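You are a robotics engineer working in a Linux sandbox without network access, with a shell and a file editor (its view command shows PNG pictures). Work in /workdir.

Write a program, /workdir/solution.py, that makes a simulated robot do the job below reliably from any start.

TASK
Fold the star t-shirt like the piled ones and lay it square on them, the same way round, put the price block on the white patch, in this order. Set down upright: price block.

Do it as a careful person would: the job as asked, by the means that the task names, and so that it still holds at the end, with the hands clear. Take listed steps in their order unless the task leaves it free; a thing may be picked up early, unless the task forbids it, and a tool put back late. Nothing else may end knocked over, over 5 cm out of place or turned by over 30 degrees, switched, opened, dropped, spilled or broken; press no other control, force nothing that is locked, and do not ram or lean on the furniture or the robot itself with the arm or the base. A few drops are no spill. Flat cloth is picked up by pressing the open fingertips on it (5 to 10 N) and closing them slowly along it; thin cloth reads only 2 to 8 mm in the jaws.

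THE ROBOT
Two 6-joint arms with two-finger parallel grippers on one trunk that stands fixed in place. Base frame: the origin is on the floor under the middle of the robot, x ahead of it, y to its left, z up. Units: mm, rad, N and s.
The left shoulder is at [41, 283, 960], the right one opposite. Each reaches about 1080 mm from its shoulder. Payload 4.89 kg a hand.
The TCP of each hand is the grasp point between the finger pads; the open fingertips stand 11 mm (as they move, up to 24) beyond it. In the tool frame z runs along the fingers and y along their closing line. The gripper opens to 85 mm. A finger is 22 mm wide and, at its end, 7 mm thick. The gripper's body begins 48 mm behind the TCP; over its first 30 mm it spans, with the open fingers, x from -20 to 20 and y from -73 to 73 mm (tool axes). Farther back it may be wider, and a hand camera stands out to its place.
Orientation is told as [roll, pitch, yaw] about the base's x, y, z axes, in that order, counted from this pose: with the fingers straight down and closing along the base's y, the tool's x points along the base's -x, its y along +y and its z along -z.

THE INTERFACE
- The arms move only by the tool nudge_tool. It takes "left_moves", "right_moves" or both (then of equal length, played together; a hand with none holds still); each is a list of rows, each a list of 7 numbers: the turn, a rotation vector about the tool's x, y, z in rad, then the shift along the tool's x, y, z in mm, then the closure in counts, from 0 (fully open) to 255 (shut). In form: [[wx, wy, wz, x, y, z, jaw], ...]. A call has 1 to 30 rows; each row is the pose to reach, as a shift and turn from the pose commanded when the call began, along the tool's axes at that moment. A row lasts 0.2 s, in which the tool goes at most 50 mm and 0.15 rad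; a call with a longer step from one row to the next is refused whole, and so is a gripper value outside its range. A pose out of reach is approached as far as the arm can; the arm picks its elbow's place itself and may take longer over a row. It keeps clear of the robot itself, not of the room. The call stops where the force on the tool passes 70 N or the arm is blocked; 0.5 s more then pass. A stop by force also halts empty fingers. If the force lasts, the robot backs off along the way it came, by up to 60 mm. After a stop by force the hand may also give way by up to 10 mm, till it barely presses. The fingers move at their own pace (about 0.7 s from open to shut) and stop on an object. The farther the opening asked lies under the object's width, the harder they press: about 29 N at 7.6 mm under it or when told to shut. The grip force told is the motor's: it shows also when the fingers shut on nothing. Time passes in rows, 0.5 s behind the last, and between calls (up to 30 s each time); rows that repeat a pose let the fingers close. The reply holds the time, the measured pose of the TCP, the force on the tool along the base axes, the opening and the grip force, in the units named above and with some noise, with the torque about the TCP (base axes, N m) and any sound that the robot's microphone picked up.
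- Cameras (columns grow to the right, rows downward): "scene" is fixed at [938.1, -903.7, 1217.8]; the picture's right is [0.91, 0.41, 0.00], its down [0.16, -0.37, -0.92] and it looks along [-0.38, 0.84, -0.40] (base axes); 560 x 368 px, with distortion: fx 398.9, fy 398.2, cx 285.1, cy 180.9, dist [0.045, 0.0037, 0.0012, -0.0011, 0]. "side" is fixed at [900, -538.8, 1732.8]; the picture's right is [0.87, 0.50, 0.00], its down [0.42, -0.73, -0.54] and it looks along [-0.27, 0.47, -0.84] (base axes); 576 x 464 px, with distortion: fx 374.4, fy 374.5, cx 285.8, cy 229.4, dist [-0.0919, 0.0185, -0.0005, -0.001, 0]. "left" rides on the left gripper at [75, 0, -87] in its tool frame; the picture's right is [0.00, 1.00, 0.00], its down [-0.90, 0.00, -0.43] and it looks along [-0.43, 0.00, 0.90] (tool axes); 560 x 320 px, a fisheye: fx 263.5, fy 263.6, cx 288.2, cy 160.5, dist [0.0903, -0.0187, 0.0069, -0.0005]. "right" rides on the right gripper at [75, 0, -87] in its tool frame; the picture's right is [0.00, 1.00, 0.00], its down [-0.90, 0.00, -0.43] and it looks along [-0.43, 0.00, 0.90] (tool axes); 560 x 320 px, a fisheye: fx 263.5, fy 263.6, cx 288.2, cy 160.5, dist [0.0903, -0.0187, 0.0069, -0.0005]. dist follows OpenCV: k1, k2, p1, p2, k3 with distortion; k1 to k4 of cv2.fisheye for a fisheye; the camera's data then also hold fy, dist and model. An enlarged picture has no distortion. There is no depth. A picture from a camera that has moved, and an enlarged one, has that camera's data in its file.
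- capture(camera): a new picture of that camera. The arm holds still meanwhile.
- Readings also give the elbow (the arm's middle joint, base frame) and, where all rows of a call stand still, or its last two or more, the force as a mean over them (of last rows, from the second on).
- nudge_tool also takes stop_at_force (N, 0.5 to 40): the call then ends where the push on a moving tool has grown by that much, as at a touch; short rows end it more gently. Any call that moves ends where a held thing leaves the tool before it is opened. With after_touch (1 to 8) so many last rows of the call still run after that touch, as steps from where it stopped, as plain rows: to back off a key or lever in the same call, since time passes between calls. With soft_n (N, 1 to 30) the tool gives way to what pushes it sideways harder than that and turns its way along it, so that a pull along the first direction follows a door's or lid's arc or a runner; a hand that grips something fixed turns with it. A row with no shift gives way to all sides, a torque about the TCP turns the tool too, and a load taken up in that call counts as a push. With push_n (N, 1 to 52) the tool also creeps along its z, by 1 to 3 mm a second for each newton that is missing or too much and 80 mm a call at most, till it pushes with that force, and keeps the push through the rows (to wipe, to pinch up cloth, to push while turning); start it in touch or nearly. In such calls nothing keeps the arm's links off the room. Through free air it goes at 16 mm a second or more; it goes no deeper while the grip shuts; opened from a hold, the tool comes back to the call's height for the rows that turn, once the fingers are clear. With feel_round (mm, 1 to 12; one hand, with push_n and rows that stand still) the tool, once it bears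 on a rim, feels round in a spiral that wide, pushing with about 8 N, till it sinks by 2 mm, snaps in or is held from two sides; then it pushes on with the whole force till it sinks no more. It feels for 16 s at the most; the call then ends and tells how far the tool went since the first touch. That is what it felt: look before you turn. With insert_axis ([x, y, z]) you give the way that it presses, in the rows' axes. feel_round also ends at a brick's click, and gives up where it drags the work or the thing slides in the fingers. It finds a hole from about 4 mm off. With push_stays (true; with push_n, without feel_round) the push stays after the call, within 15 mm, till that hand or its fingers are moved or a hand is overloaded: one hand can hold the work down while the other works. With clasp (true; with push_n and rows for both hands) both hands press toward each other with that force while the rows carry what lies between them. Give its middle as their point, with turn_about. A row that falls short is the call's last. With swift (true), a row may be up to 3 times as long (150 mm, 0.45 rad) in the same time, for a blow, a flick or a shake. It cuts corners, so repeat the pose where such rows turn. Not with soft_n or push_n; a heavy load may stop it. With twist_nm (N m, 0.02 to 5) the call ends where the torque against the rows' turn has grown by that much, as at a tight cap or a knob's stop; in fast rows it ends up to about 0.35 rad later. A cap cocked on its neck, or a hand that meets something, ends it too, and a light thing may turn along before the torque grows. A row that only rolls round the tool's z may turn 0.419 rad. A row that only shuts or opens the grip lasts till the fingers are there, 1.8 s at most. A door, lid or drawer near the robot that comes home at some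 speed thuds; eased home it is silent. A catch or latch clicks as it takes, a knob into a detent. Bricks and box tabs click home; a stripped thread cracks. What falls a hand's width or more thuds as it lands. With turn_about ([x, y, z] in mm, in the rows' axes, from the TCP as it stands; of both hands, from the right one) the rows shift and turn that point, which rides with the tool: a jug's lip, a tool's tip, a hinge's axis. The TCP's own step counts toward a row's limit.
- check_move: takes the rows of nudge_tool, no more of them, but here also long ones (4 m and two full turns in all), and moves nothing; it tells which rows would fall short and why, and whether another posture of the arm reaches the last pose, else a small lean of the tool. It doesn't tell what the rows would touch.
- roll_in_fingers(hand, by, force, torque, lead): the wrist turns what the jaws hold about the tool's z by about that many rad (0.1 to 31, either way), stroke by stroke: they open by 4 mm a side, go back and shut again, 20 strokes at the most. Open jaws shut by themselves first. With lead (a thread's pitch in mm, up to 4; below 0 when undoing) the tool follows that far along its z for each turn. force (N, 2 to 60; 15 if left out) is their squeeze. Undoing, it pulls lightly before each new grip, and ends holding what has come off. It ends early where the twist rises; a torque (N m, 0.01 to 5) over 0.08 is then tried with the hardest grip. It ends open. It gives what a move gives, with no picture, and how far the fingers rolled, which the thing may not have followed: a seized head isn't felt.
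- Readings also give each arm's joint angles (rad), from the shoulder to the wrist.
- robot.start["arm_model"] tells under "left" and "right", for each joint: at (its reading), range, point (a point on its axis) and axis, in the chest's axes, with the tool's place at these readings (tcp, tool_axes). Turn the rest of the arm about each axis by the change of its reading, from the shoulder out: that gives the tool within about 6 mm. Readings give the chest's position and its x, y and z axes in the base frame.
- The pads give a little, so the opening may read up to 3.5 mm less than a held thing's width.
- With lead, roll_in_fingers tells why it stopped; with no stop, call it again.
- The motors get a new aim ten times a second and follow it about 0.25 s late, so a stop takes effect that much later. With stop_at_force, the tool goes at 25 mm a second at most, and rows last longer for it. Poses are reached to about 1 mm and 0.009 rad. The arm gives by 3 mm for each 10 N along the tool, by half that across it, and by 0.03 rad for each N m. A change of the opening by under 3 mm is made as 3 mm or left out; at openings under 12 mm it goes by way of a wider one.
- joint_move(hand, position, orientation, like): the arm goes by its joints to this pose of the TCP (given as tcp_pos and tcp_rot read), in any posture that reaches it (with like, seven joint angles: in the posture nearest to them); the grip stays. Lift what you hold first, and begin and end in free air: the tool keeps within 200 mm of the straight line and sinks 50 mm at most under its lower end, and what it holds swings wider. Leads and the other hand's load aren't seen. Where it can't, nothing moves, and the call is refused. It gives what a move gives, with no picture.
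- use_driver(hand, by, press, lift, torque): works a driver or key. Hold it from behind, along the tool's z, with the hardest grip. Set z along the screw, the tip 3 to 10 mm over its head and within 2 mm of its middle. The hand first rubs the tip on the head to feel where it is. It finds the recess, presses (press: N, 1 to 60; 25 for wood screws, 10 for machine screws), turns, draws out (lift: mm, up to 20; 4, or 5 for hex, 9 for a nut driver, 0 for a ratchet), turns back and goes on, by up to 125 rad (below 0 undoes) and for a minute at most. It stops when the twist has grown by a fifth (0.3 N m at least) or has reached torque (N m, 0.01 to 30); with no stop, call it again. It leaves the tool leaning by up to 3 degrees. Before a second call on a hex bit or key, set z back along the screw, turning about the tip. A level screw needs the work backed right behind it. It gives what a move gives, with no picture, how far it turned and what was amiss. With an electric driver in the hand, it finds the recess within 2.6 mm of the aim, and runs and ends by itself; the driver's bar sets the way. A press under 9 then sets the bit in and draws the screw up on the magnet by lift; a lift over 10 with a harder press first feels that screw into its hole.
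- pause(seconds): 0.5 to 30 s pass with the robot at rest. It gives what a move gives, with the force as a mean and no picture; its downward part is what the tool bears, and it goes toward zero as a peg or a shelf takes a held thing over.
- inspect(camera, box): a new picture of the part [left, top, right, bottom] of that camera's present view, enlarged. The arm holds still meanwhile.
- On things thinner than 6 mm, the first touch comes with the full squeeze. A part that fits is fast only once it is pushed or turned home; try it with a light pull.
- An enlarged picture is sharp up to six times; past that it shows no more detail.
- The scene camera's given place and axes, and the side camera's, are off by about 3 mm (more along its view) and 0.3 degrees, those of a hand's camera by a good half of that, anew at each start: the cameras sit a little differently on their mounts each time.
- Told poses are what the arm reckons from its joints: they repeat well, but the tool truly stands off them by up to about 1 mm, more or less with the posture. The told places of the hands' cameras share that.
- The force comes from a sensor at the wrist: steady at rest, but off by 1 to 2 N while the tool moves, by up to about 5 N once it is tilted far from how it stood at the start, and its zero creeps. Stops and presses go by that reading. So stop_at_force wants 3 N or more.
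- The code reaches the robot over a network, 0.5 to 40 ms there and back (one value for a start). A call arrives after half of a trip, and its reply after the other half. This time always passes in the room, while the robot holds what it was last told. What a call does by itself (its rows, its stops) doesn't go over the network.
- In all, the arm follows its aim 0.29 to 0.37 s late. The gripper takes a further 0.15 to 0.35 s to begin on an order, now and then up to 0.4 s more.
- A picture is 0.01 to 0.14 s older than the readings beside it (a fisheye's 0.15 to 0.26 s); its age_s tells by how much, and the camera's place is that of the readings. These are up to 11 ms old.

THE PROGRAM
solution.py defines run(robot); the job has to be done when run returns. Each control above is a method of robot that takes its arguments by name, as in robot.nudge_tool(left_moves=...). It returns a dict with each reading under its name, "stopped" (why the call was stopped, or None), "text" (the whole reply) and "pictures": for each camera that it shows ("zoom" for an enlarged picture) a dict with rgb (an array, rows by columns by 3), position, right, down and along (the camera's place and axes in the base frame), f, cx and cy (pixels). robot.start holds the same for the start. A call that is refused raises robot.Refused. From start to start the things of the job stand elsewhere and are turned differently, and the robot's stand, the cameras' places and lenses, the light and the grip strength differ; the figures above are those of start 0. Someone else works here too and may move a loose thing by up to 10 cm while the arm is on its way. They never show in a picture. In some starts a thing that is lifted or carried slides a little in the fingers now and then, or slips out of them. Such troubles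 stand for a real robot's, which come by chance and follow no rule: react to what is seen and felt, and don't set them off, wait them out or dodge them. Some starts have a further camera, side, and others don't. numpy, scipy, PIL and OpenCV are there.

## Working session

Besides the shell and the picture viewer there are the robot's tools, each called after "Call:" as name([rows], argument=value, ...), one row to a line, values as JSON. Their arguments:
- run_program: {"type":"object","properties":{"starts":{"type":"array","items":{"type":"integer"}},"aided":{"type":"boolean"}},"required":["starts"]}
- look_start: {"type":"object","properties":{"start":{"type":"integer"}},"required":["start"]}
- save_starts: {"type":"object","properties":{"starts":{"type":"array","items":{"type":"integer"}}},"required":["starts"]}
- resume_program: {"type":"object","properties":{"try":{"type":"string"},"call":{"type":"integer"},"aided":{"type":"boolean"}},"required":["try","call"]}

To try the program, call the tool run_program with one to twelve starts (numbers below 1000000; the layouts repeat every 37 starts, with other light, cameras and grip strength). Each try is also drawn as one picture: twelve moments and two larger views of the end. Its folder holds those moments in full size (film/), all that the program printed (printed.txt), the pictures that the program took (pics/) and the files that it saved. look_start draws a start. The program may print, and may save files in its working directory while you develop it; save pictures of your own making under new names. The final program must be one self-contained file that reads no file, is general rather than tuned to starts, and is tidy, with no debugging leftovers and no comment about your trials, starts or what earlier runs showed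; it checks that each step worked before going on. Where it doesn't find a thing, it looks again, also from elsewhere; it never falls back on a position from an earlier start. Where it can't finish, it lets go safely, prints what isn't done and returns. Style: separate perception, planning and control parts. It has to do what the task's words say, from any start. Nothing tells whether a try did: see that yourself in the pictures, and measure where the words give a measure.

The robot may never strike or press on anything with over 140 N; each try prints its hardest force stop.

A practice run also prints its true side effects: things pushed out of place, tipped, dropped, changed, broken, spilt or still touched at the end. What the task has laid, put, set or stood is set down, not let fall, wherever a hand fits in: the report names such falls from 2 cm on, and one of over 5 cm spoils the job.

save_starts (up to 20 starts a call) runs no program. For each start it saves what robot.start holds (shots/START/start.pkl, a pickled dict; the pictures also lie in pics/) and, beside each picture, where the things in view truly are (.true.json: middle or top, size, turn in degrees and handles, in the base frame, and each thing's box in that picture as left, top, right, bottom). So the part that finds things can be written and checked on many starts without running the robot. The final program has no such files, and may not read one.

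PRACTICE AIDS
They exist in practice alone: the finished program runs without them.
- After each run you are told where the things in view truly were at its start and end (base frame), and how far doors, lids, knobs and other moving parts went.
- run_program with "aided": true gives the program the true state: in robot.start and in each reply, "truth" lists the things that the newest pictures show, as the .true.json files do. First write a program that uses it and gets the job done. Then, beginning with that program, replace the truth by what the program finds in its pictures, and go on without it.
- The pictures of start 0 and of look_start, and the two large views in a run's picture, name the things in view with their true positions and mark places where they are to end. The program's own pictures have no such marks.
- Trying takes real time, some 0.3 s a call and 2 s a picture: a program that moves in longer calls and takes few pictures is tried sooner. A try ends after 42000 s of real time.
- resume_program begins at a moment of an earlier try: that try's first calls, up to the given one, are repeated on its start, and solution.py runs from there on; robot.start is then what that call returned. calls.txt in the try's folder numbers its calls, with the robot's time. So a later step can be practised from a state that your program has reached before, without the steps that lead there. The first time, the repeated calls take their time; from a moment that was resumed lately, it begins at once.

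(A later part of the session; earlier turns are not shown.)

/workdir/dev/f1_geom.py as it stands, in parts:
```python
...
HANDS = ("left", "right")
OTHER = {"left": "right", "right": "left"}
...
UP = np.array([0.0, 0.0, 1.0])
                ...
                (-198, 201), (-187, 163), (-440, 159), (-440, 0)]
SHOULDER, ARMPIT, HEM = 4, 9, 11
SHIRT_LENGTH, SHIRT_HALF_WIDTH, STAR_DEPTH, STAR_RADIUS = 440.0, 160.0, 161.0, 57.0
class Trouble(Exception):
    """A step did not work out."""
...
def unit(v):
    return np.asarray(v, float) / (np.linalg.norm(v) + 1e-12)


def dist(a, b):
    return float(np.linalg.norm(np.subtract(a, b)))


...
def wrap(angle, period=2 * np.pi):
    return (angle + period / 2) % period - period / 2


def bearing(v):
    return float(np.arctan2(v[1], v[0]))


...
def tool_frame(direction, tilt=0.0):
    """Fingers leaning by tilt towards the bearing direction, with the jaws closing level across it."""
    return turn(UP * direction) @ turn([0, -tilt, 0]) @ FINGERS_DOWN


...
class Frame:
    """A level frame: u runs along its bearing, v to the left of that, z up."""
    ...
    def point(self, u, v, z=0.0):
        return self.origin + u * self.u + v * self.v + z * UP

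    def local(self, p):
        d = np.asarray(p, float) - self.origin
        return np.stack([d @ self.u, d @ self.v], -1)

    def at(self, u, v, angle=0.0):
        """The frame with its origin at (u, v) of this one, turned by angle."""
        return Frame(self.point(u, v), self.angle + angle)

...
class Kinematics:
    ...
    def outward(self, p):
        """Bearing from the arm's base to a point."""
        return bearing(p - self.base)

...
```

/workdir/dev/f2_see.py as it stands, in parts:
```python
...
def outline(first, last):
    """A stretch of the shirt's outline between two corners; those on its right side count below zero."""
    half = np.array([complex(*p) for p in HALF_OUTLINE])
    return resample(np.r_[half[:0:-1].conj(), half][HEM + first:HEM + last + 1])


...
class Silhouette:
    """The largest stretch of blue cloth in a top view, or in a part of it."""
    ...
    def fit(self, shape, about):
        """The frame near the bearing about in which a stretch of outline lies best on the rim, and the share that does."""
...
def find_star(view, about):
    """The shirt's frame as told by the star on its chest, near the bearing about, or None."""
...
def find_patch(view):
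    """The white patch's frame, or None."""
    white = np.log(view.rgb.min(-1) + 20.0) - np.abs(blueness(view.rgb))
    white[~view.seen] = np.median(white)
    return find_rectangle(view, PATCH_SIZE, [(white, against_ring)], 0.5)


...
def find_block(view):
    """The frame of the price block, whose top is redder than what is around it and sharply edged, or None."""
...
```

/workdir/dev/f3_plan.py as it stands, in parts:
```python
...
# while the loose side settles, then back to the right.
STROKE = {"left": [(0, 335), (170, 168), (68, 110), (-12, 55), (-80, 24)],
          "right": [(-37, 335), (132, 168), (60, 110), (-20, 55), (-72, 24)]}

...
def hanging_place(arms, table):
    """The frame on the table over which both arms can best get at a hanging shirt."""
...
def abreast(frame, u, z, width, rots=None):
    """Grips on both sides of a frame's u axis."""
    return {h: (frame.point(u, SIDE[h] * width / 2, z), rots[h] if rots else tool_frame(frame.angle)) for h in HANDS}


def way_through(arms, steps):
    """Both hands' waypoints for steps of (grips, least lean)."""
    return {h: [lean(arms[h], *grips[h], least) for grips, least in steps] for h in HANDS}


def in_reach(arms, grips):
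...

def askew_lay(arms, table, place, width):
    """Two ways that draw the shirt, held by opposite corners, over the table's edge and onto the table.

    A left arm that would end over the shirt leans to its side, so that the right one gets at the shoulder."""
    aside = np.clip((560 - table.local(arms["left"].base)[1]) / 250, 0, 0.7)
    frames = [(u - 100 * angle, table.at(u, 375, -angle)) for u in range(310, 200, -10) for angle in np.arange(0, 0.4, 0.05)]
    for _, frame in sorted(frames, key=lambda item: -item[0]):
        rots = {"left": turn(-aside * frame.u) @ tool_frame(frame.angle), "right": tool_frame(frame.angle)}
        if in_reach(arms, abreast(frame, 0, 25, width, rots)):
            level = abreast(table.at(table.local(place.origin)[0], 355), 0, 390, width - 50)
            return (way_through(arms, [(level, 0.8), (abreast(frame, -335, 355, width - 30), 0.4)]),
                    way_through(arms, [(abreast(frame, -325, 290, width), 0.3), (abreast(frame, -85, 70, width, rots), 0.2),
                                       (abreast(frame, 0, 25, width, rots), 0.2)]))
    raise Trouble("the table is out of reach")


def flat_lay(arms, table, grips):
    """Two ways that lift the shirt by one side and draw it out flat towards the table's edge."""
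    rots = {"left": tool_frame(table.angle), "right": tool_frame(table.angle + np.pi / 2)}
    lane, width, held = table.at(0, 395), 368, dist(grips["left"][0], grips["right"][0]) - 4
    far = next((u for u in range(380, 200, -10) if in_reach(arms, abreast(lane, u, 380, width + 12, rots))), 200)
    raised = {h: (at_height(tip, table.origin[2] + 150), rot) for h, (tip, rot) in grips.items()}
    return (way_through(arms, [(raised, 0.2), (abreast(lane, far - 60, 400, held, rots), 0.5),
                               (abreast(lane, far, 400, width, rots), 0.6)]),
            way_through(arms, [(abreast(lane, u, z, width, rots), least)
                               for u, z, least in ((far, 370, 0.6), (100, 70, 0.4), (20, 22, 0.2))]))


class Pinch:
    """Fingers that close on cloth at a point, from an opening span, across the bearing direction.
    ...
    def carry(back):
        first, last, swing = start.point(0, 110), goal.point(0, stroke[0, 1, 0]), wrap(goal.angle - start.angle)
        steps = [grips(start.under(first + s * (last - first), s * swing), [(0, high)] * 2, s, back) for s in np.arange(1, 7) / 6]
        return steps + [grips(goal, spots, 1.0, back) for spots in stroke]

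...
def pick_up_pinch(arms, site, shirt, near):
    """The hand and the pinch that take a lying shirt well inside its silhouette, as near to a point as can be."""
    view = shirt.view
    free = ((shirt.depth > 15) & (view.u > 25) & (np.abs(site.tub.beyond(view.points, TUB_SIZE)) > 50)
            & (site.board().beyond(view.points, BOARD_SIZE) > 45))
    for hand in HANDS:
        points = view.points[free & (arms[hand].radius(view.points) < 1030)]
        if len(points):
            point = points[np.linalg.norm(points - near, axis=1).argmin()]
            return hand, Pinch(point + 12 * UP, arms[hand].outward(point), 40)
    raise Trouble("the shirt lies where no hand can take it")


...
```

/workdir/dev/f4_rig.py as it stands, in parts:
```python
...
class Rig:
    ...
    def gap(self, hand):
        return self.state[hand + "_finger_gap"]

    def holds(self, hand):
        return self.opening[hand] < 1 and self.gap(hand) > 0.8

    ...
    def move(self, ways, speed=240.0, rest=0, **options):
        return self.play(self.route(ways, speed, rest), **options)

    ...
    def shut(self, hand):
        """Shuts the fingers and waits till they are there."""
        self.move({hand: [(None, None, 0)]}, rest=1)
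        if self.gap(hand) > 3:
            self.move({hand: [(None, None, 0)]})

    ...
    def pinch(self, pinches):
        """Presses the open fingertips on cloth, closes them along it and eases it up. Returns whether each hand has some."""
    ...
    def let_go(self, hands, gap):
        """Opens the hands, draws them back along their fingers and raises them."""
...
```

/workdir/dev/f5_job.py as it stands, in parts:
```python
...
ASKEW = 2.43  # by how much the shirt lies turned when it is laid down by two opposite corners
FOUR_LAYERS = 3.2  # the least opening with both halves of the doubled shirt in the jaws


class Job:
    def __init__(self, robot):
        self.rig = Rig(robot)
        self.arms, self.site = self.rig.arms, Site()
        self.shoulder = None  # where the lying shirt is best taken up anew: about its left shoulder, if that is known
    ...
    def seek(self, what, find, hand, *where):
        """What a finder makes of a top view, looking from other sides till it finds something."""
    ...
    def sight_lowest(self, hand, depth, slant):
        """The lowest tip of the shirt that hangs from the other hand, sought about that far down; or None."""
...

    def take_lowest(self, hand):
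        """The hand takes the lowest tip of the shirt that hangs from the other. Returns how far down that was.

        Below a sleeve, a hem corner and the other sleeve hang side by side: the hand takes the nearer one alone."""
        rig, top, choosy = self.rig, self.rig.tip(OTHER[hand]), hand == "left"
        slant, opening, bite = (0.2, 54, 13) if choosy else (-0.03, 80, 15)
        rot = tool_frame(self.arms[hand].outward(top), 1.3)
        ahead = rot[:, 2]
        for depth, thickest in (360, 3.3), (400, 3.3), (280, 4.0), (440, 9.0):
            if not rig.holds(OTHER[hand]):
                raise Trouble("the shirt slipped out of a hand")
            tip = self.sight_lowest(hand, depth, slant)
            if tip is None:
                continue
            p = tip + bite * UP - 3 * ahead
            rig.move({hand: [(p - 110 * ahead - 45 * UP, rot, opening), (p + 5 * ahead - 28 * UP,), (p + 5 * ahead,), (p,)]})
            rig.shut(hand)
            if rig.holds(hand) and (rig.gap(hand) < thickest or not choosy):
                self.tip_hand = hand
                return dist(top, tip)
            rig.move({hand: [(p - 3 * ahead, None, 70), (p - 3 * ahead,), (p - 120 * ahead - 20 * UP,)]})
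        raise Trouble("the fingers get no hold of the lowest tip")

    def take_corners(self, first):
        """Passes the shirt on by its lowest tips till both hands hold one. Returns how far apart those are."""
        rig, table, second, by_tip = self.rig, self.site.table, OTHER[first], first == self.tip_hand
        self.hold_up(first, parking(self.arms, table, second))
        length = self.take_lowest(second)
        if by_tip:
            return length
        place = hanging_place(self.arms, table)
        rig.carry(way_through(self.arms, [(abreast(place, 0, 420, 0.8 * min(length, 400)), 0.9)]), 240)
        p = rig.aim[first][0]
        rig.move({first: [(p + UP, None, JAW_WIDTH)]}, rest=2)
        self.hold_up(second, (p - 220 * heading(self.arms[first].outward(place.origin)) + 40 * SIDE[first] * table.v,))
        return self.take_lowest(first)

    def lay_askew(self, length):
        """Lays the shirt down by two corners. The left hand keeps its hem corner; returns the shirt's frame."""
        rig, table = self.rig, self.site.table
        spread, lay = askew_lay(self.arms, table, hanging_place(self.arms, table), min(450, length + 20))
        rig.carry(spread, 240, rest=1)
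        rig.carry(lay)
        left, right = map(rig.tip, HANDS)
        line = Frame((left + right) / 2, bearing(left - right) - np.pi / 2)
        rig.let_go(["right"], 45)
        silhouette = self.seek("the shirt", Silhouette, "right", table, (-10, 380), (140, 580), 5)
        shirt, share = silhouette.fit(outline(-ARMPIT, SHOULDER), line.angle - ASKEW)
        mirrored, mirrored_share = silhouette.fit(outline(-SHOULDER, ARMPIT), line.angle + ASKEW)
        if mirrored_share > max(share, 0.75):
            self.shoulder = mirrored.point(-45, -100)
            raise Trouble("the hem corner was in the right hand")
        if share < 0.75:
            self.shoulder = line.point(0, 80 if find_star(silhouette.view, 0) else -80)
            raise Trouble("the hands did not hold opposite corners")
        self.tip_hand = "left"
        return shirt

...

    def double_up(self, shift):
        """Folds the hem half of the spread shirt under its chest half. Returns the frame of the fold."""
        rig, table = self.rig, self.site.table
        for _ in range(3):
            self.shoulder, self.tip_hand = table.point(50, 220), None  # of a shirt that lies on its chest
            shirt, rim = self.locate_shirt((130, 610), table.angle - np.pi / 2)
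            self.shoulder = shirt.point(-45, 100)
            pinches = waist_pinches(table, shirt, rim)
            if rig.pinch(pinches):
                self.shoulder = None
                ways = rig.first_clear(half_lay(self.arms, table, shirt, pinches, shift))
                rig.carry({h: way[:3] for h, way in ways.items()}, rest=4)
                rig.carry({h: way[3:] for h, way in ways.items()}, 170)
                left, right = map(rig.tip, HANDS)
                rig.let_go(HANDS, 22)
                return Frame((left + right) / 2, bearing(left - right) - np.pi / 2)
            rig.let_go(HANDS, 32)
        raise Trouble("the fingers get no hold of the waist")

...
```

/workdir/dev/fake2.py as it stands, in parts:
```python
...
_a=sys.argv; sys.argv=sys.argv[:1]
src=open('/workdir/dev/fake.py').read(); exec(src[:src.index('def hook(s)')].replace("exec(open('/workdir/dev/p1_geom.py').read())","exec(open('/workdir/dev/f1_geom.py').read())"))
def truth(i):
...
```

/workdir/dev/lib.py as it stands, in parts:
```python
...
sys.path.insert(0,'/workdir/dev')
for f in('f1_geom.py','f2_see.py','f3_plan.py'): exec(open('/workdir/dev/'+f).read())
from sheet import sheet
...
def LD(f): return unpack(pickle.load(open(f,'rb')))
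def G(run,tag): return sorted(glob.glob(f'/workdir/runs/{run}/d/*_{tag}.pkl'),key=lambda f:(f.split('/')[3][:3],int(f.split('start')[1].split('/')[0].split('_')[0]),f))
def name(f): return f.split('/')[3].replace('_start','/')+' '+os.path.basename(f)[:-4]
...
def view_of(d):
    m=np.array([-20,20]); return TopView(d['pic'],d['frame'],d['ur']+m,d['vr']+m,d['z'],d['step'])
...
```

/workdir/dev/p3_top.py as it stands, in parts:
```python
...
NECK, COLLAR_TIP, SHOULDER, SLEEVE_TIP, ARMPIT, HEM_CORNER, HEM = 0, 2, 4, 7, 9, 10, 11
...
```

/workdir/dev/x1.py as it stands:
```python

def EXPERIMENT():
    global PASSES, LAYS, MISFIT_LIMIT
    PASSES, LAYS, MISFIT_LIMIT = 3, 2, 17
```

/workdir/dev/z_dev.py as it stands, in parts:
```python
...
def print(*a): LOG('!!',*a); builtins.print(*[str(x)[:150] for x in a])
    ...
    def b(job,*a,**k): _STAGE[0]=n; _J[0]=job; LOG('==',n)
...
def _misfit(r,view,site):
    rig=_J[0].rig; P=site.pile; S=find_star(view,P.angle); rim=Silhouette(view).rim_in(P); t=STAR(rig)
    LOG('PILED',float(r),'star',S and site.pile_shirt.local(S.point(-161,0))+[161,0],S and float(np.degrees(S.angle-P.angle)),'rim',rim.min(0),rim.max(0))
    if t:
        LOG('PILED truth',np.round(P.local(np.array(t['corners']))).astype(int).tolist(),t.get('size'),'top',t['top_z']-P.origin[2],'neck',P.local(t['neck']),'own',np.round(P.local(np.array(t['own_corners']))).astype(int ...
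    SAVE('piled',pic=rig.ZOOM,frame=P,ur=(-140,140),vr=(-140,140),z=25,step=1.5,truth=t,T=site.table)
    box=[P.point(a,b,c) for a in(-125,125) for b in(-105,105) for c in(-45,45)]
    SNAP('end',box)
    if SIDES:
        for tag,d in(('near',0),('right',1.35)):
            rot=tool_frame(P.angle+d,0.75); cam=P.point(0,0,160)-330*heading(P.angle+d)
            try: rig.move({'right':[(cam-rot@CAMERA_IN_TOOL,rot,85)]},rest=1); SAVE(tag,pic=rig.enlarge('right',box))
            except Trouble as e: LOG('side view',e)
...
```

```bash
cd /workdir; cat tmp/t_fit.py; cat > tmp/t_fit2.py <<'EOF'
import sys; sys.path.insert(0,'/workdir/dev')
from lib import *
for f in sum([G(r+'_*','lay_askew') for r in sys.argv[1].split(',')],[]):
    d=LD(f); v=view_of(d); T=d['T']
    try:
        s=Silhouette(v); a,sa=s.fit(outline(-ARMPIT,SHOULDER),T.angle-2.43); b,sb=s.fit(outline(-8,-1),T.angle-2.43); c,sc=s.fit(outline(1,8),T.angle+2.43)
    except Trouble as e: print(name(f),e); continue
    print(name(f)[:12],round(sa,2),round(sb,2),round(sc,2),np.round(a.local(b.point(-66,-145))-[-66,-145]),round(wrap(b.angle-a.angle),2))
EOF
python3 tmp/t_fit2.py 022,023
```

```text
import sys; sys.path.insert(0,'/workdir/dev')
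from lib import *
for f in G('02[123]*','lay_askew'):
    d=LD(f); t=[x for x in d['truth'] if 'star' in x['name']]
    if not t: continue
    t=t[0]; T=d['T']; oc=np.array(t['own_corners']); v=view_of(d); S=Silhouette(v)
    L=int(np.linalg.norm(T.local(oc)-[300,600],axis=1).argmin()); R=int(np.linalg.norm(T.local(oc)-[300,150],axis=1).argmin())
    F0,s0=S.fit(outline(-ARMPIT,SHOULDER),T.angle-2.43)
    F,s=S.fit(outline(-8,-1),T.angle-2.43); M,m=S.fit(outline(1,8),T.angle+2.43)
    e=lambda F,sg:min(dist(F.point(-113,sg*253)[:2],oc[k][:2]) for k in(2,3))
    if (L,R)==(1,3) and s0>0.85 and s>0.85 and m<s and dist(F.point(-66,-145),F0.point(-66,-145))<5: continue
    st=find_star(v,0)
    print(name(f)[4:12],(L,R),'long %.2f'%s0,'short %.2f'%s,round(e(F,-1)),'d',round(dist(F.point(-66,-145),F0.point(-66,-145))),'| mir %.2f'%m,round(e(M,1)),'star' if st else '')
022/3404 010 0.37 0.58 0.85 [ 60. -67.] -1.12
022/3404 013 0.94 0.9 0.72 [-0. -0.] 0.01
022/3405 010 0.49 0.53 0.68 [-16.  -5.] -0.27
022/3405 013 0.46 0.43 0.69 [ 41. 201.] 0.95
022/3405 016 0.5 0.77 0.7 [ 1. -1.] -0.01
022/3405 019 0.74 0.92 0.7 [-1. -1.] -0.0
022/3407 010 0.55 0.71 0.67 [ 37. 181.] 0.58
022/3407 013 0.54 0.6 0.38 [ 3. -1.] -0.05
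022/3407 016 0.91 0.92 0.73 [0. 1.] -0.0
022/3407 022 0.68 0.81 0.59 [1. 4.] 0.03
022/3408 010 1.0 0.98 0.71 [-0.  1.] 0.02
022/3413 010 0.99 1.0 0.68 [0. 1.] 0.0
022/3418 010 0.98 0.97 0.68 [0. 0.] 0.0
022/3421 010 0.6 0.59 0.57 [ 19. 256.] 0.84
022/3421 013 0.46 0.5 0.49 [ 44. 188.] 0.82
022/3421 018 0.36 0.52 0.93 [21. 33.] 0.29
022/3423 010 0.45 0.67 0.82 [  9. 280.] 0.9
022/3423 013 0.53 0.47 0.48 [ 48. 184.] 0.85
022/3423 016 0.49 0.64 0.69 [-43. 119.] 1.47
022/3423 019 0.53 0.42 0.42 [ -89. -440.] -0.75
022/3425 010 0.41 0.57 0.57 [-3.  1.] 0.05
022/3425 013 0.52 0.74 0.74 [ 8. 15.] 0.02
022/3425 016 0.57 0.86 0.69 [1. 1.] -0.07
022/3425 019 0.41 0.59 0.46 [0. 1.] -0.01
022/3433 010 0.34 0.66 0.73 [ 45. 252.] 0.46
022/3433 013 0.45 0.65 0.9 [ 35. 110.] 0.34
022/3433 016 0.64 0.92 0.7 [0. 1.] -0.0
022/3433 019 0.36 0.65 0.92 [21. 47.] 0.16
022/3440 010 1.0 1.0 0.71 [0. 1.] 0.01
023/3441 010 1.0 1.0 0.63 [0. 0.] 0.02
023/3441 023 0.98 1.0 0.73 [0. 0.] -0.01
023/3442 010 0.98 1.0 0.7 [-0.  1.] 0.01
023/3455 010 0.97 0.97 0.69 [0. 1.] 0.0
023/3458 010 1.0 1.0 0.62 [0. 1.] 0.01
023/3458 023 0.55 0.62 0.65 [ 8. 12.] 0.09
023/3458 027 0.63 0.87 0.68 [ 0. -0.] -0.01
023/3459 010 1.0 1.0 0.63 [0. 1.] 0.01
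023/3459 023 0.77 0.98 0.68 [0. 0.] 0.0
023/3460 010 1.0 1.0 0.68 [0. 1.] 0.01
023/3460 023 0.64 0.73 0.66 [-1.  1.] 0.03
023/3460 027 0.42 0.59 0.66 [2. 6.] 0.1
023/3462 010 1.0 1.0 0.68 [0. 1.] -0.0
023/3462 025 0.4 0.53 0.62 [  4. 165.] 1.11
023/3462 030 0.46 0.69 0.66 [  6. 224.] 1.45
023/3467 011 0.94 0.97 0.72 [-0.  1.] 0.0
023/3467 026 0.45 0.68 0.95 [ 36. 118.] 0.43
023/3467 030 0.49 0.69 0.52 [-15. 232.] 1.63
023/3469 014 0.98 1.0 0.72 [0. 1.] 0.01
023/3470 010 0.81 0.97 0.68 [0. 0.] -0.03
023/3470 012 0.91 0.97 0.62 [ 0. -0.] -0.01
023/3470 029 0.44 0.59 0.79 [1. 4.] 0.08
023/3474 010 0.64 0.91 0.93 [0. 0.] 0.0
023/3474 014 0.35 0.65 0.88 [21. 44.] 0.09
023/3474 018 0.35 0.58 0.66 [14. 28.] 0.06
```

```bash
cd /workdir/dev; mkdir -p old3; cp f*.py z_dev.py x1.py old3/; python3 - <<'EOF'
import re
def sub(f,a,b):
    s=open(f).read(); assert s.count(a)==1,(f,a,s.count(a)); open(f,'w').write(s.replace(a,b))
sub('f1_geom.py','SHOULDER, ARMPIT, HEM = 4, 9, 11','NECK, CUFF, HEM = 1, 8, 11')
sub('f3_plan.py','''STROKE = {"left": [(0, 335), (170, 168), (68, 110), (-12, 55), (-80, 24)],
          "right": [(-37, 335), (132, 168), (60, 110), (-20, 55), (-72, 24)]}''',
'''STROKE = {"left": [(-8, 335), (162, 168), (64, 110), (-16, 55), (-84, 24)],
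          "right": [(-52, 335), (118, 168), (55, 110), (-20, 55), (-72, 24)]}''')
s=open('f3_plan.py').read()
a=s.index('def askew_lay('); b=s.index('def flat_lay(')
s=s[:a]+'''def askew_lay(arms, table, place, width):
    """Two ways that draw the shirt, held by opposite corners, over the table's edge and onto the table.

    The line of the hands is turned so that the left arm does not end over the shoulder, which the right one takes next."""
    wanted = np.clip((500 - table.local(arms["left"].base)[1]) / 400, 0, 0.3)
    options = [(u, angle) for u in range(310, 200, -10) for angle in np.arange(wanted, -0.4, -0.05)]
    for u, angle in sorted(options, key=lambda o: -o[0] - 100 * o[1]):
        frame = table.at(u, 375 + 70 * max(angle, 0), angle)
        if in_reach(arms, abreast(frame, 0, 25, width)):
            level = abreast(table.at(table.local(place.origin)[0], 355), 0, 390, width - 50)
            return (way_through(arms, [(level, 0.8), (abreast(frame, -335, 355, width - 30), 0.4)]),
                    way_through(arms, [(abreast(frame, along, z, width), least)
                                       for along, z, least in ((-325, 290, 0.3), (-85, 70, 0.2), (0, 25, 0.2))]))
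    raise Trouble("the table is out of reach")


'''+s[b:]
open('f3_plan.py','w').write(s)
sub('f3_plan.py','''    for hand in HANDS:
        points = view.points[free''','''    for hand in ("right", "left"):
        points = view.points[free''')
s=open('f5_job.py').read()
a=s.index('    def take_lowest('); b=s.index('    def take_corners(')
s=s[:a]+'''    def take_lowest(self, hand):
        """The hand takes the lowest tip of the shirt that hangs from the other. Returns how far down that was."""
        rig, top = self.rig, self.rig.tip(OTHER[hand])
        rot = tool_frame(self.arms[hand].outward(top), 1.3)
        ahead = rot[:, 2]
        for depth, (slant, opening, bite, thickest) in zip((360, 400, 280, 440), TIP_GRIPS[hand]):
            if not rig.holds(OTHER[hand]):
                raise Trouble("the shirt slipped out of a hand")
            tip = self.sight_lowest(hand, depth, slant)
            if tip is None:
                continue
            p = tip + bite * UP - 3 * ahead
            rig.move({hand: [(p - 110 * ahead - 45 * UP, rot, opening), (p + 5 * ahead - 28 * UP,), (p + 5 * ahead,), (p,)]})
            rig.shut(hand)
            if rig.holds(hand) and rig.gap(hand) < thickest:
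                self.tip_hand = hand
                return dist(top, tip)
            rig.move({hand: [(p - 3 * ahead, None, 70), (p - 3 * ahead,), (p - 120 * ahead - 20 * UP,)]})
        raise Trouble("the fingers get no hold of the lowest tip")

'''+s[b:]
a=s.index('    def lay_askew('); b=s.index('    def double_up(')
s=s[:a]+'''    def draw_taut(self):
        """Moves the right hand away from the left one till the shirt pulls at it. Returns the width to hold it at."""
        rig = self.rig
        line = rig.tip("right") - rig.tip("left")
        end = rig.aim["right"][0] + unit(line) * (510 - np.linalg.norm(line))
        rig.move({"right": [(end,)]}, 25, stop_at_force=3)
        return dist(rig.tip("left"), rig.tip("right")) - 10

    def lay_askew(self, length):
        """Lays the shirt down by two corners, of which the left hand keeps its own. Returns the frame between them."""
        rig, table = self.rig, self.site.table
        place, width = hanging_place(self.arms, table), min(450, length + 20)
        rig.carry(askew_lay(self.arms, table, place, width)[0], 240, rest=1)
        if self.tip_hand == "right":
            width = max(width, self.draw_taut())
        rig.carry(askew_lay(self.arms, table, place, width)[1])
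        left, right = map(rig.tip, HANDS)
        rig.let_go(["right"], 45)
        self.tip_hand = "left"
        return Frame((left + right) / 2, bearing(left - right) - np.pi / 2)

    def locate_askew(self, line):
        """The frame of the shirt that trails from that line, if the left hand holds a corner of its hem."""
        silhouette = self.seek("the shirt", Silhouette, "right", self.site.table, (-10, 380), (140, 580), 5)
        shirt, share = silhouette.fit(outline(-CUFF, -NECK), line.angle - ASKEW)
        mirrored, mirrored_share = silhouette.fit(outline(NECK, CUFF), line.angle + ASKEW)
        if share >= 0.8 > mirrored_share:
            return shirt
        if mirrored_share >= 0.8 > share:
            self.shoulder = mirrored.point(-45, 100)
            raise Trouble("the hem corner was in the right hand")
        self.shoulder = line.point(0, 80 if find_star(silhouette.view, 0) else -80)
        raise Trouble("the hands did not hold opposite corners")

    def lay_flat(self, line):
        """Takes the shoulder above the held hem corner and spreads the shirt by that side."""
        rig, table = self.rig, self.site.table
        for inset in (0, 8, 16):
            shirt = self.locate_askew(line)
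            shoulder = Pinch(shirt.point(-66 - inset, -145, 2), wrap(shirt.angle + np.pi), 30 + inset, apart=1)
            if rig.pinch({"right": shoulder}):
                break
            rig.let_go(["right"], 45)
        else:
            raise Trouble("the fingers get no hold of the shoulder")
        lift, lay = flat_lay(self.arms, table, {"left": (rig.tip("left"), tool_frame(table.angle)),
                                                "right": (rig.tip("right"), tool_frame(shoulder.direction, shoulder.tilt))})
        rig.carry(lift, 240, rest=3)
        rig.carry(lay)
        rig.let_go(HANDS, 45)

'''+s[b:]
s=s.replace('''FOUR_LAYERS = 3.2  # the least opening with both halves of the doubled shirt in the jaws
''','''FOUR_LAYERS = 3.2  # the least opening with both halves of the doubled shirt in the jaws

# How a hand tries for the lowest tip, as (slant, opening, bite, the thickest hold that it keeps). Below a
# sleeve, a hem corner and the other sleeve hang side by side: the left hand goes for the nearer one alone.
TIP_GRIPS = {"left": [(0.2, 54, 13, 3.3), (0.2, 54, 13, 3.3), (0.0, 66, 15, 4.0), (-0.1, 80, 20, 15.0)],
             "right": [(-0.03, 80, 15, 15.0), (-0.03, 80, 15, 15.0), (0.1, 80, 20, 15.0), (-0.1, 80, 25, 15.0)]}
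''')
open('f5_job.py','w').write(s)
EOF
grep -n "ARMPIT\|SHOULDER" f*.py; cat fake2.py; cat fake_sil.py
```

```text
"""kinematic stub for the final structure"""
import sys,os,json,glob,numpy as np
_a=sys.argv; sys.argv=sys.argv[:1]
src=open('/workdir/dev/fake.py').read(); exec(src[:src.index('def hook(s)')].replace("exec(open('/workdir/dev/p1_geom.py').read())","exec(open('/workdir/dev/f1_geom.py').read())"))
def truth(i):
    th={}
    for f in glob.glob(f'/workdir/shots/{i%37}/pics/*.true.json'):
        for t in json.load(open(f))['things']: th[t['name']]=t
    return th
class Robot(Fake):
    def check_move(s,left_moves=None,right_moves=None):
        f=lambda m:m and [x for a,b in zip([[0]*7]+m[:-1],m) for x in((np.array(a)+b)/2,b)]
        return Fake.check_move(s,f(left_moves),f(right_moves))
    def nudge_tool(s,left_moves=None,right_moves=None,**o):
        k={'push_n':1} if 'push_n' in o else {}
        stop=None
        if o.get('stop_at_force')==4 and s.ns['_STAGE'][0] in('shift_board','survey'):
            p,R=s.pose['right']; g=85*(1-right_moves[0][6]/255); dz=p[2]+R[2,2]*s.ns['tip_reach'](g)-11*abs(R[2,0])-740
            s.pose['right']=(p-[0,0,dz],R); right_moves=[[0]*6+right_moves[0][6:]]; stop='touch'
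        r=Fake.nudge_tool(s,left_moves,right_moves,**k); s.st['right_wrist_force']=r['right_wrist_force']=[0,0,5 if k else 0]
        if s.ns['_STAGE'][0]=='place_block' and r['right_finger_gap']<5: s.st['right_finger_gap']=r['right_finger_gap']=26
        if s.ns['_STAGE'][0]=='take_corners' and r['left_finger_gap']<5: s.st['left_finger_gap']=r['left_finger_gap']=2.5
        r['text']=''; r['stopped']=stop; return r
for i in map(int,_a[1:]):
    d=f'/workdir/tmp/fake/x_start{i}'; os.makedirs(d,exist_ok=True); os.chdir(d)
    ns={}; exec(compile(open('/workdir/solution.py').read(),'solution.py','exec'),ns)
    ns['SAVE']=lambda *a,**k:None; ns['print']=ns['LOG']
    F=ns['Frame']; th=truth(i); pa=th['white patch']; B=F(pa['top'],np.radians(pa['yaw']+90)); A=np.pi/4 if abs(B.angle)>0.5 else 0
    T=F([*pa['top'][:2],740],A).at(-60,0); J=ns['_J']
    tub=th.get('white tub') or dict(centre=th['blue star t-shirt']['centre'],yaw=np.degrees(A)-90+(i*17%50-25)); home=F([*tub['centre'][:2],740],A+wrap(np.radians(tub['yaw']+90)-A,np.pi))
    cnt={}
    def n(k): cnt[k]=cnt.get(k,0)+1; return cnt[k]
    ns['find_board']=lambda pics:(F(B.origin-[0,0,4],B.angle),35)
    ns['Rig'].feel_height0=ns['Rig'].feel_height; ns['Rig'].feel_height=lambda r,h,p:(r.feel_height0(h,p),740.)[1]
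    ns['find_edge']=lambda v:T.at(0,300) if n('e')==1 else T.at(200,865,-np.pi/2)
    P=F(B.point(169,-5,40),B.angle); SH=[0]; ns['find_pile']=lambda v:(P.at(0,SH[0]),np.array([220,184]),P.at(117,SH[0]))
    _bp=ns['board_push']
    def bp(a,b,d): SH[0]+=d; r=_bp(a,b,d); ns['LOG']('tilts push',round(d),round(float(np.arccos(-r[0][1][2,2])),2)); return r
    ns['board_push']=bp
    ns['find_tub']=lambda v:[home,J[0].site.tub_aside() if J[0].site.tub_home else 0][n('t') in(2,3)]
    ns['find_patch']=lambda v:B.at(0,SH[0])
    b=th['price block']; blk=F([*b['centre'][:2],740],A+wrap(np.radians(b['yaw']+90)-A,np.pi))
    ns['find_block']=lambda v:blk if n('b')<3 else B
    ns['misfit']=lambda v,s:5.0 if n('m')>int(os.environ.get('REDO',0)) else 40.
    ns['lowest_tip']=lambda pics,top,fl,sl:top-[0,0,270 if (n('h')-1)//2%2==0 else 440]+[10,10,0]
    def star(v,about): return v.frame.under(T.point(150,165),about-v.frame.angle) if ns['_STAGE'][0]=='double_up' else G[0].at(224,0)
    G=[None]; _h=ns['half_lay']
    _d=ns['Job'].double_up
    def du(j,sh): f=_d(j,sh); G[0]=T.under(f.origin,f.angle-T.angle).at(0,-8); ns['LOG']('tilts fold',T.local(f.origin).round(),round(f.angle-T.angle+np.pi/2,2)); return f
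    ns['Job'].double_up=du; ns['find_star']=star
    class Sil:
        def __init__(s,v,within=True): s.view=v; s.area=25000 if n('s')==1 else 0
        def middle(s): return J[0].site.tub.origin
        def fit(s,shape,about):
            l,r=J[0].rig.tip('left'),ENDS[0]; phi=bearing(l-r)-np.pi/2-T.angle
            return T.under((l+r)/2,phi).at(-180,-135,np.radians(-139)),(1.0 if n('f')%2 else 0.5)
        def rim_in(s,f):
            lo=-435 if ns['_STAGE'][0]=='double_up' else -224; t=np.linspace(0,1,120)
            return np.vstack([np.c_[lo*t,t*0+158],np.c_[lo*t,t*0-140],np.c_[t*0+lo,-140+298*t],np.c_[t*0-5,-140+298*t]])
    ns['Silhouette']=Sil; ENDS=[None]; _l=ns['Rig'].let_go
    def lg(r,hs,gap): ENDS[0]=r.tip('right'); return _l(r,hs,gap)
    ns['Rig'].let_go=lg
    import time; t0=time.time(); r=Robot(i,ns); ns.pop('EXPERIMENT',0); ns['PASSES']=1+int(os.environ.get('REDO',0)); ns['run'](r)
    log=open('log.txt').read().split('\n')
    print(i,'t',r.st['t'],'cpu',round(time.time()-t0),'bad',len(r.bad),r.bad[:3],[l[6:] for l in log if l.startswith('tilts')],[l for l in log if 'Not done' in l or 'anew' in l or l.startswith('The')],'\n'.join(log[-6:]) if any('Traceback' in l for l in log) else '',flush=True)

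_sv=shirt_view; _Sil=Silhouette
def shirt_view(rig,h,T,ur,vr,tag,others={},z=Z):
    global Silhouette
    def make(v,mask):
        half=np.array([complex(*p) for p in HALF_OUTLINE]); o=np.r_[half[:0:-1].conj(),half]; st=None
        if tag=='diag':
            o=o[:19]; o[0]=o[1]; a=np.exp(-1j*np.radians(141)); o=(o-(-426-150j))*a+complex(*T.local(tip(rig,'left')))
        elif tag=='C': st=complex(EDGE+165,150); o=o*-1j+st
        elif tag=='half': st=complex(EDGE+178,225); o=(np.maximum(o.real,-218)+1j*o.imag)*-1j+st
        else: o=np.array([-114-95j,114-95j,114+95j,-114+95j])
        m=np.zeros(v.u.shape,np.uint8); cv2.fillPoly(m,[np.c_[(o.imag-v.v[0,0])/v.step,(o.real-v.u[0,0])/v.step].astype(np.int32)],1)
        s=_Sil(v,m>0); globals()['find_star']=lambda v,about:Frame(T.point(st.real,st.imag),about); return s
    Silhouette=make
    return _sv(rig,h,T,ur,vr,tag,others,z)

def lowest_tip(pics,top,floor): return top-[0,-20,440 if top[2]>1250 else 272]
```

```bash
cd /workdir/dev; ./build.sh f1_geom.py f2_see.py f3_plan.py f4_rig.py f5_job.py z_dev.py x1.py; nproc; (for g in "0 1 2 3 4 5 6 7 9" "10 11 13 14 15 16 17 18" "19 20 21 22 23 24 25 26" "27 28 29 30 31 33 34 35 36"; do REDO=1 python3 fake2.py $g > ../tmp/fk_${g%% *}.txt 2>&1 & done; wait); cat ../tmp/fk_{0,10,19,27}.txt | sed -E "s/'left': //g; s/'right': //g" | awk '{print substr($0,1,60) " ... " substr($0,length($0)-130)}'
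```

```text
built
2
0 t 314.3 cpu 12 bad 2 [(140.9, 'near', 3), (270.9, 'near',  ...  "{0.0, 0.0}", 'fold [186.0, 440.0] 0.0', "{0.3, 0.2}", "{0.45, 0.3}"] ['The shirt is taken up anew: it lies 40 mm off the pile.'] 
1 t 354.3 cpu 25 bad 0 [] ["{0.2}", "{0.4, 0.2}", 'fold [186 ...  0.0', 'push 100 0.2', "{0.37, 0.4}", "{0.7, 0.38}", 'push -100 0.19'] ['The shirt is taken up anew: it lies 40 mm off the pile.'] 
2 t 315.5 cpu 12 bad 2 [(141.3, 'near', 6), (271.5, 'near',  ... "{0.0, 0.0}", 'fold [186.0, 440.0] 0.0', "{0.3, 0.25}", "{0.45, 0.3}"] ['The shirt is taken up anew: it lies 40 mm off the pile.'] 
3 t 312.7 cpu 15 bad 0 [] ["{0.14}", "{0.0, 0.0}", 'fold [18 ...  "{0.0, 0.0}", 'fold [186.0, 440.0] 0.0', "{0.3, 0.1}", "{0.55, 0.3}"] ['The shirt is taken up anew: it lies 40 mm off the pile.'] 
4 t 357.1 cpu 15 bad 4 [(151.9, 'near', -15), (154.2, 'near' ... .0] 0.0', 'push 40 0.2', "{0.3, 0.25}", "{0.85, 0.3}", 'push -40 0.2'] ['The shirt is taken up anew: it lies 40 mm off the pile.'] 
5 t 313.1 cpu 13 bad 4 [(138.4, 'near', 12), (141.1, 'near', ... 0.05, 0.05}", 'fold [186.0, 440.0] 0.0', "{0.3, 0.35}", "{0.65, 0.3}"] ['The shirt is taken up anew: it lies 40 mm off the pile.'] 
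6 t 314.9 cpu 10 bad 0 [] ["{0.14}", "{0.0, 0.0}", 'fold [18 ... , "{0.0, 0.0}", 'fold [186.0, 440.0] 0.0', "{0.3, 0.1}", "{0.3, 0.3}"] ['The shirt is taken up anew: it lies 40 mm off the pile.'] 
7 t 313.7 cpu 12 bad 2 [(109.9, 'near', 5), (239.3, 'near',  ...  "{0.0, 0.1}", 'fold [186.0, 440.0] 0.0', "{0.3, 0.35}", "{0.3, 0.3}"] ['The shirt is taken up anew: it lies 40 mm off the pile.'] 
9 t 314.5 cpu 7 bad 0 [] ["{0.0}", "{0.0, 0.0}", 'fold [186. ...  "{0.0, 0.0}", 'fold [186.0, 440.0] 0.0', "{0.3, 0.0}", "{0.46, 0.3}"] ['The shirt is taken up anew: it lies 40 mm off the pile.'] 
10 t 312.7 cpu 11 bad 0 [] ["{0.14}", "{0.0, 0.0}", 'fold [1 ...  "{0.0, 0.0}", 'fold [186.0, 440.0] 0.0', "{0.3, 0.1}", "{0.35, 0.3}"] ['The shirt is taken up anew: it lies 40 mm off the pile.'] 
11 t 317.3 cpu 10 bad 0 [] ["{0.14}", "{0.0, 0.0}", 'fold [1 ...  "{0.0, 0.0}", 'fold [186.0, 440.0] 0.0', "{0.3, 0.05}", "{0.3, 0.3}"] ['The shirt is taken up anew: it lies 40 mm off the pile.'] 
13 t 310.9 cpu 13 bad 4 [(101.7, 'near', 14), (139.5, 'near' ... 0.1, 0.15}", 'fold [186.0, 440.0] 0.0', "{0.3, 0.45}", "{0.55, 0.31}"] ['The shirt is taken up anew: it lies 40 mm off the pile.'] 
14 t 355.7 cpu 26 bad 0 [] ["{0.2}", "{0.42, 0.24}", 'fold [ ...  0.0', 'push 100 0.2', "{0.37, 0.5}", "{0.89, 0.42}", 'push -100 0.2'] ['The shirt is taken up anew: it lies 40 mm off the pile.'] 
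15 t 315.9 cpu 17 bad 0 [] ["{0.2}", "{0.1, 0.0}", 'fold [18 ...  "{0.1, 0.0}", 'fold [186.0, 440.0] 0.0', "{0.3, 0.3}", "{0.56, 0.3}"] ['The shirt is taken up anew: it lies 40 mm off the pile.'] 
16 t 315.1 cpu 11 bad 0 [] ["{0.14}", "{0.0, 0.0}", 'fold [1 ...  "{0.0, 0.0}", 'fold [186.0, 440.0] 0.0', "{0.3, 0.05}", "{0.4, 0.3}"] ['The shirt is taken up anew: it lies 40 mm off the pile.'] 
17 t 315.3 cpu 10 bad 0 [] ["{0.28}", "{0.0, 0.05}", 'fold [ ... "{0.0, 0.05}", 'fold [186.0, 440.0] 0.0', "{0.3, 0.25}", "{0.3, 0.3}"] ['The shirt is taken up anew: it lies 40 mm off the pile.'] 
18 t 311.7 cpu 28 bad 2 [(93.9, 'near', 1), (223.9, 'near',  ... 2, 0.65}", 'fold [186.0, 439.0] -0.15', "{0.35, 0.6}", "{0.45, 0.47}"] ['The shirt is taken up anew: it lies 40 mm off the pile.'] 
19 t 314.1 cpu 13 bad 6 [(103.3, 'near', 13), (106.8, 'near' ... "{0.05, 0.2}", 'fold [186.0, 440.0] 0.0', "{0.3, 0.5}", "{0.4, 0.31}"] ['The shirt is taken up anew: it lies 40 mm off the pile.'] 
20 t 353.9 cpu 15 bad 2 [(150.7, 'near', 7), (301.1, 'near', ... ] 0.0', 'push 40 0.2', "{0.32, 0.25}", "{0.92, 0.31}", 'push -40 0.2'] ['The shirt is taken up anew: it lies 40 mm off the pile.'] 
21 t 353.9 cpu 17 bad 0 [] ["{0.14}", "{0.15, 0.0}", 'fold [ ... 0] 0.0', 'push 80 0.2', "{0.32, 0.25}", "{0.65, 0.3}", 'push -80 0.2'] ['The shirt is taken up anew: it lies 40 mm off the pile.'] 
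22 t 355.5 cpu 15 bad 2 [(151.1, 'near', 0), (301.7, 'near', ... 0] 0.0', 'push 40 0.2', "{0.32, 0.3}", "{0.81, 0.31}", 'push -40 0.2'] ['The shirt is taken up anew: it lies 40 mm off the pile.'] 
23 t 317.5 cpu 10 bad 0 [] ["{0.14}", "{0.0, 0.0}", 'fold [1 ...  "{0.0, 0.0}", 'fold [186.0, 440.0] 0.0', "{0.3, 0.05}", "{0.3, 0.3}"] ['The shirt is taken up anew: it lies 40 mm off the pile.'] 
24 t 355.9 cpu 14 bad 6 [(103.7, 'near', 14), (148.8, 'near' ... 0] 0.0', 'push 40 0.2', "{0.32, 0.3}", "{0.89, 0.31}", 'push -40 0.2'] ['The shirt is taken up anew: it lies 40 mm off the pile.'] 
25 t 315.3 cpu 14 bad 0 [] ["{0.14}", "{0.0, 0.0}", 'fold [1 ... "{0.0, 0.0}", 'fold [186.0, 440.0] 0.0', "{0.3, 0.15}", "{0.42, 0.3}"] ['The shirt is taken up anew: it lies 40 mm off the pile.'] 
26 t 315.1 cpu 15 bad 4 [(103.7, 'near', 14), (139.2, 'near' ... "{0.1, 0.0}", 'fold [186.0, 440.0] 0.0', "{0.3, 0.3}", "{1.01, 0.31}"] ['The shirt is taken up anew: it lies 40 mm off the pile.'] 
27 t 315.1 cpu 10 bad 0 [] ["{0.14}", "{0.0, 0.0}", 'fold [1 ...  "{0.0, 0.0}", 'fold [186.0, 440.0] 0.0', "{0.3, 0.0}", "{0.35, 0.3}"] ['The shirt is taken up anew: it lies 40 mm off the pile.'] 
28 t 322.5 cpu 14 bad 2 [(210.0, 'near', 15), (213.3, 'near' ... "{0.3, 0.39}", 'fold [186.0, 440.0] 0.0', "{0.3, 0.35}", "{0.3, 0.3}"] ['The shirt is taken up anew: it lies 40 mm off the pile.'] 
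29 t 354.5 cpu 23 bad 2 [(150.3, 'near', 14), (300.7, 'near' ... 0] 0.0', 'push 40 0.2', "{0.37, 0.45}", "{0.9, 0.38}", 'push -40 0.2'] ['The shirt is taken up anew: it lies 40 mm off the pile.'] 
30 t 313.9 cpu 13 bad 0 [] ["{0.07}", "{0.0, 0.0}", 'fold [1 ... , "{0.0, 0.0}", 'fold [186.0, 440.0] 0.0', "{0.3, 0.0}", "{0.6, 0.3}"] ['The shirt is taken up anew: it lies 40 mm off the pile.'] 
31 t 314.1 cpu 12 bad 0 [] ["{0.07}", "{0.0, 0.0}", 'fold [1 ...  "{0.0, 0.0}", 'fold [186.0, 440.0] 0.0', "{0.3, 0.0}", "{0.42, 0.3}"] ['The shirt is taken up anew: it lies 40 mm off the pile.'] 
33 t 314.3 cpu 11 bad 0 [] ["{0.14}", "{0.0, 0.0}", 'fold [1 ...  "{0.0, 0.0}", 'fold [186.0, 440.0] 0.0', "{0.3, 0.15}", "{0.3, 0.3}"] ['The shirt is taken up anew: it lies 40 mm off the pile.'] 
34 t 353.5 cpu 23 bad 0 [] ["{0.28}", "{0.43, 0.2}", 'fold [ ... ] 0.0', 'push 40 0.2', "{0.37, 0.5}", "{0.86, 0.42}", 'push -40 0.22'] ['The shirt is taken up anew: it lies 40 mm off the pile.'] 
35 t 314.1 cpu 11 bad 2 [(109.5, 'near', 5), (239.1, 'near', ...  "{0.0, 0.1}", 'fold [186.0, 440.0] 0.0', "{0.3, 0.35}", "{0.3, 0.3}"] ['The shirt is taken up anew: it lies 40 mm off the pile.'] 
36 t 353.3 cpu 14 bad 0 [] ["{0.28}", "{0.39, 0.24}", 'fold  ... 0] 0.0', 'push 40 0.2', "{0.36, 0.5}", "{0.94, 0.38}", 'push -40 0.2'] ['The shirt is taken up anew: it lies 40 mm off the pile.'] 
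```

```bash
cd /workdir; cat > tmp/t_reg.py <<'EOF'
import sys; sys.path.insert(0,'/workdir/dev')
from lib import *
nb=np_=0
for f in G('02*','place_block')+G('02*','shift_board'):
    d=LD(f); v=view_of(d); tr={t['name']:t for t in d['truth'] or []}
    if d['z']>20 and 'price block' in tr:
        b=find_block(v); t=tr['price block']; nb+=1
        e=None if b is None else (round(dist(b.origin[:2],t['centre'][:2]),1),round(np.degrees(wrap(b.angle-np.radians(t['yaw']+90),np.pi))))
        if e is None or e[0]>5 or abs(e[1])>4: print('block',name(f),e)
    elif d['z']==0 and 'white patch' in tr:
        b=find_patch(v); t=tr['white patch']; np_+=1
        e=None if b is None else (round(dist(b.origin[:2],t['top'][:2]),1),round(np.degrees(wrap(b.angle-np.radians(t['yaw']+90),np.pi))))
        if e is None or e[0]>3 or abs(e[1])>2: print('patch',name(f),e)
print(nb,np_)
EOF
python3 tmp/t_reg.py
```

```text
patch 021/3373 021_place_block (3.1, 0)
block 021/3373 023_place_block (5.1, 0)
patch 022/3418 026_place_block (3.3, -1)
block 022/3418 027_place_block (6.1, -1)
block 022/3418 029_place_block (6.1, -1)
block 022/3418 030_place_block (5.8, 1)
patch 023/3441 034_place_block (3.9, 0)
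block 023/3441 035_place_block (5.8, 1)
block 023/3455 024_place_block (5.1, -1)
patch 022/3418 012_shift_board (4.3, 0)
patch 022/3440 020_shift_board (3.6, 0)
patch 023/3470 014_shift_board (4.5, -1)
patch 023/3470 022_shift_board (5.1, 0)
30 28
```

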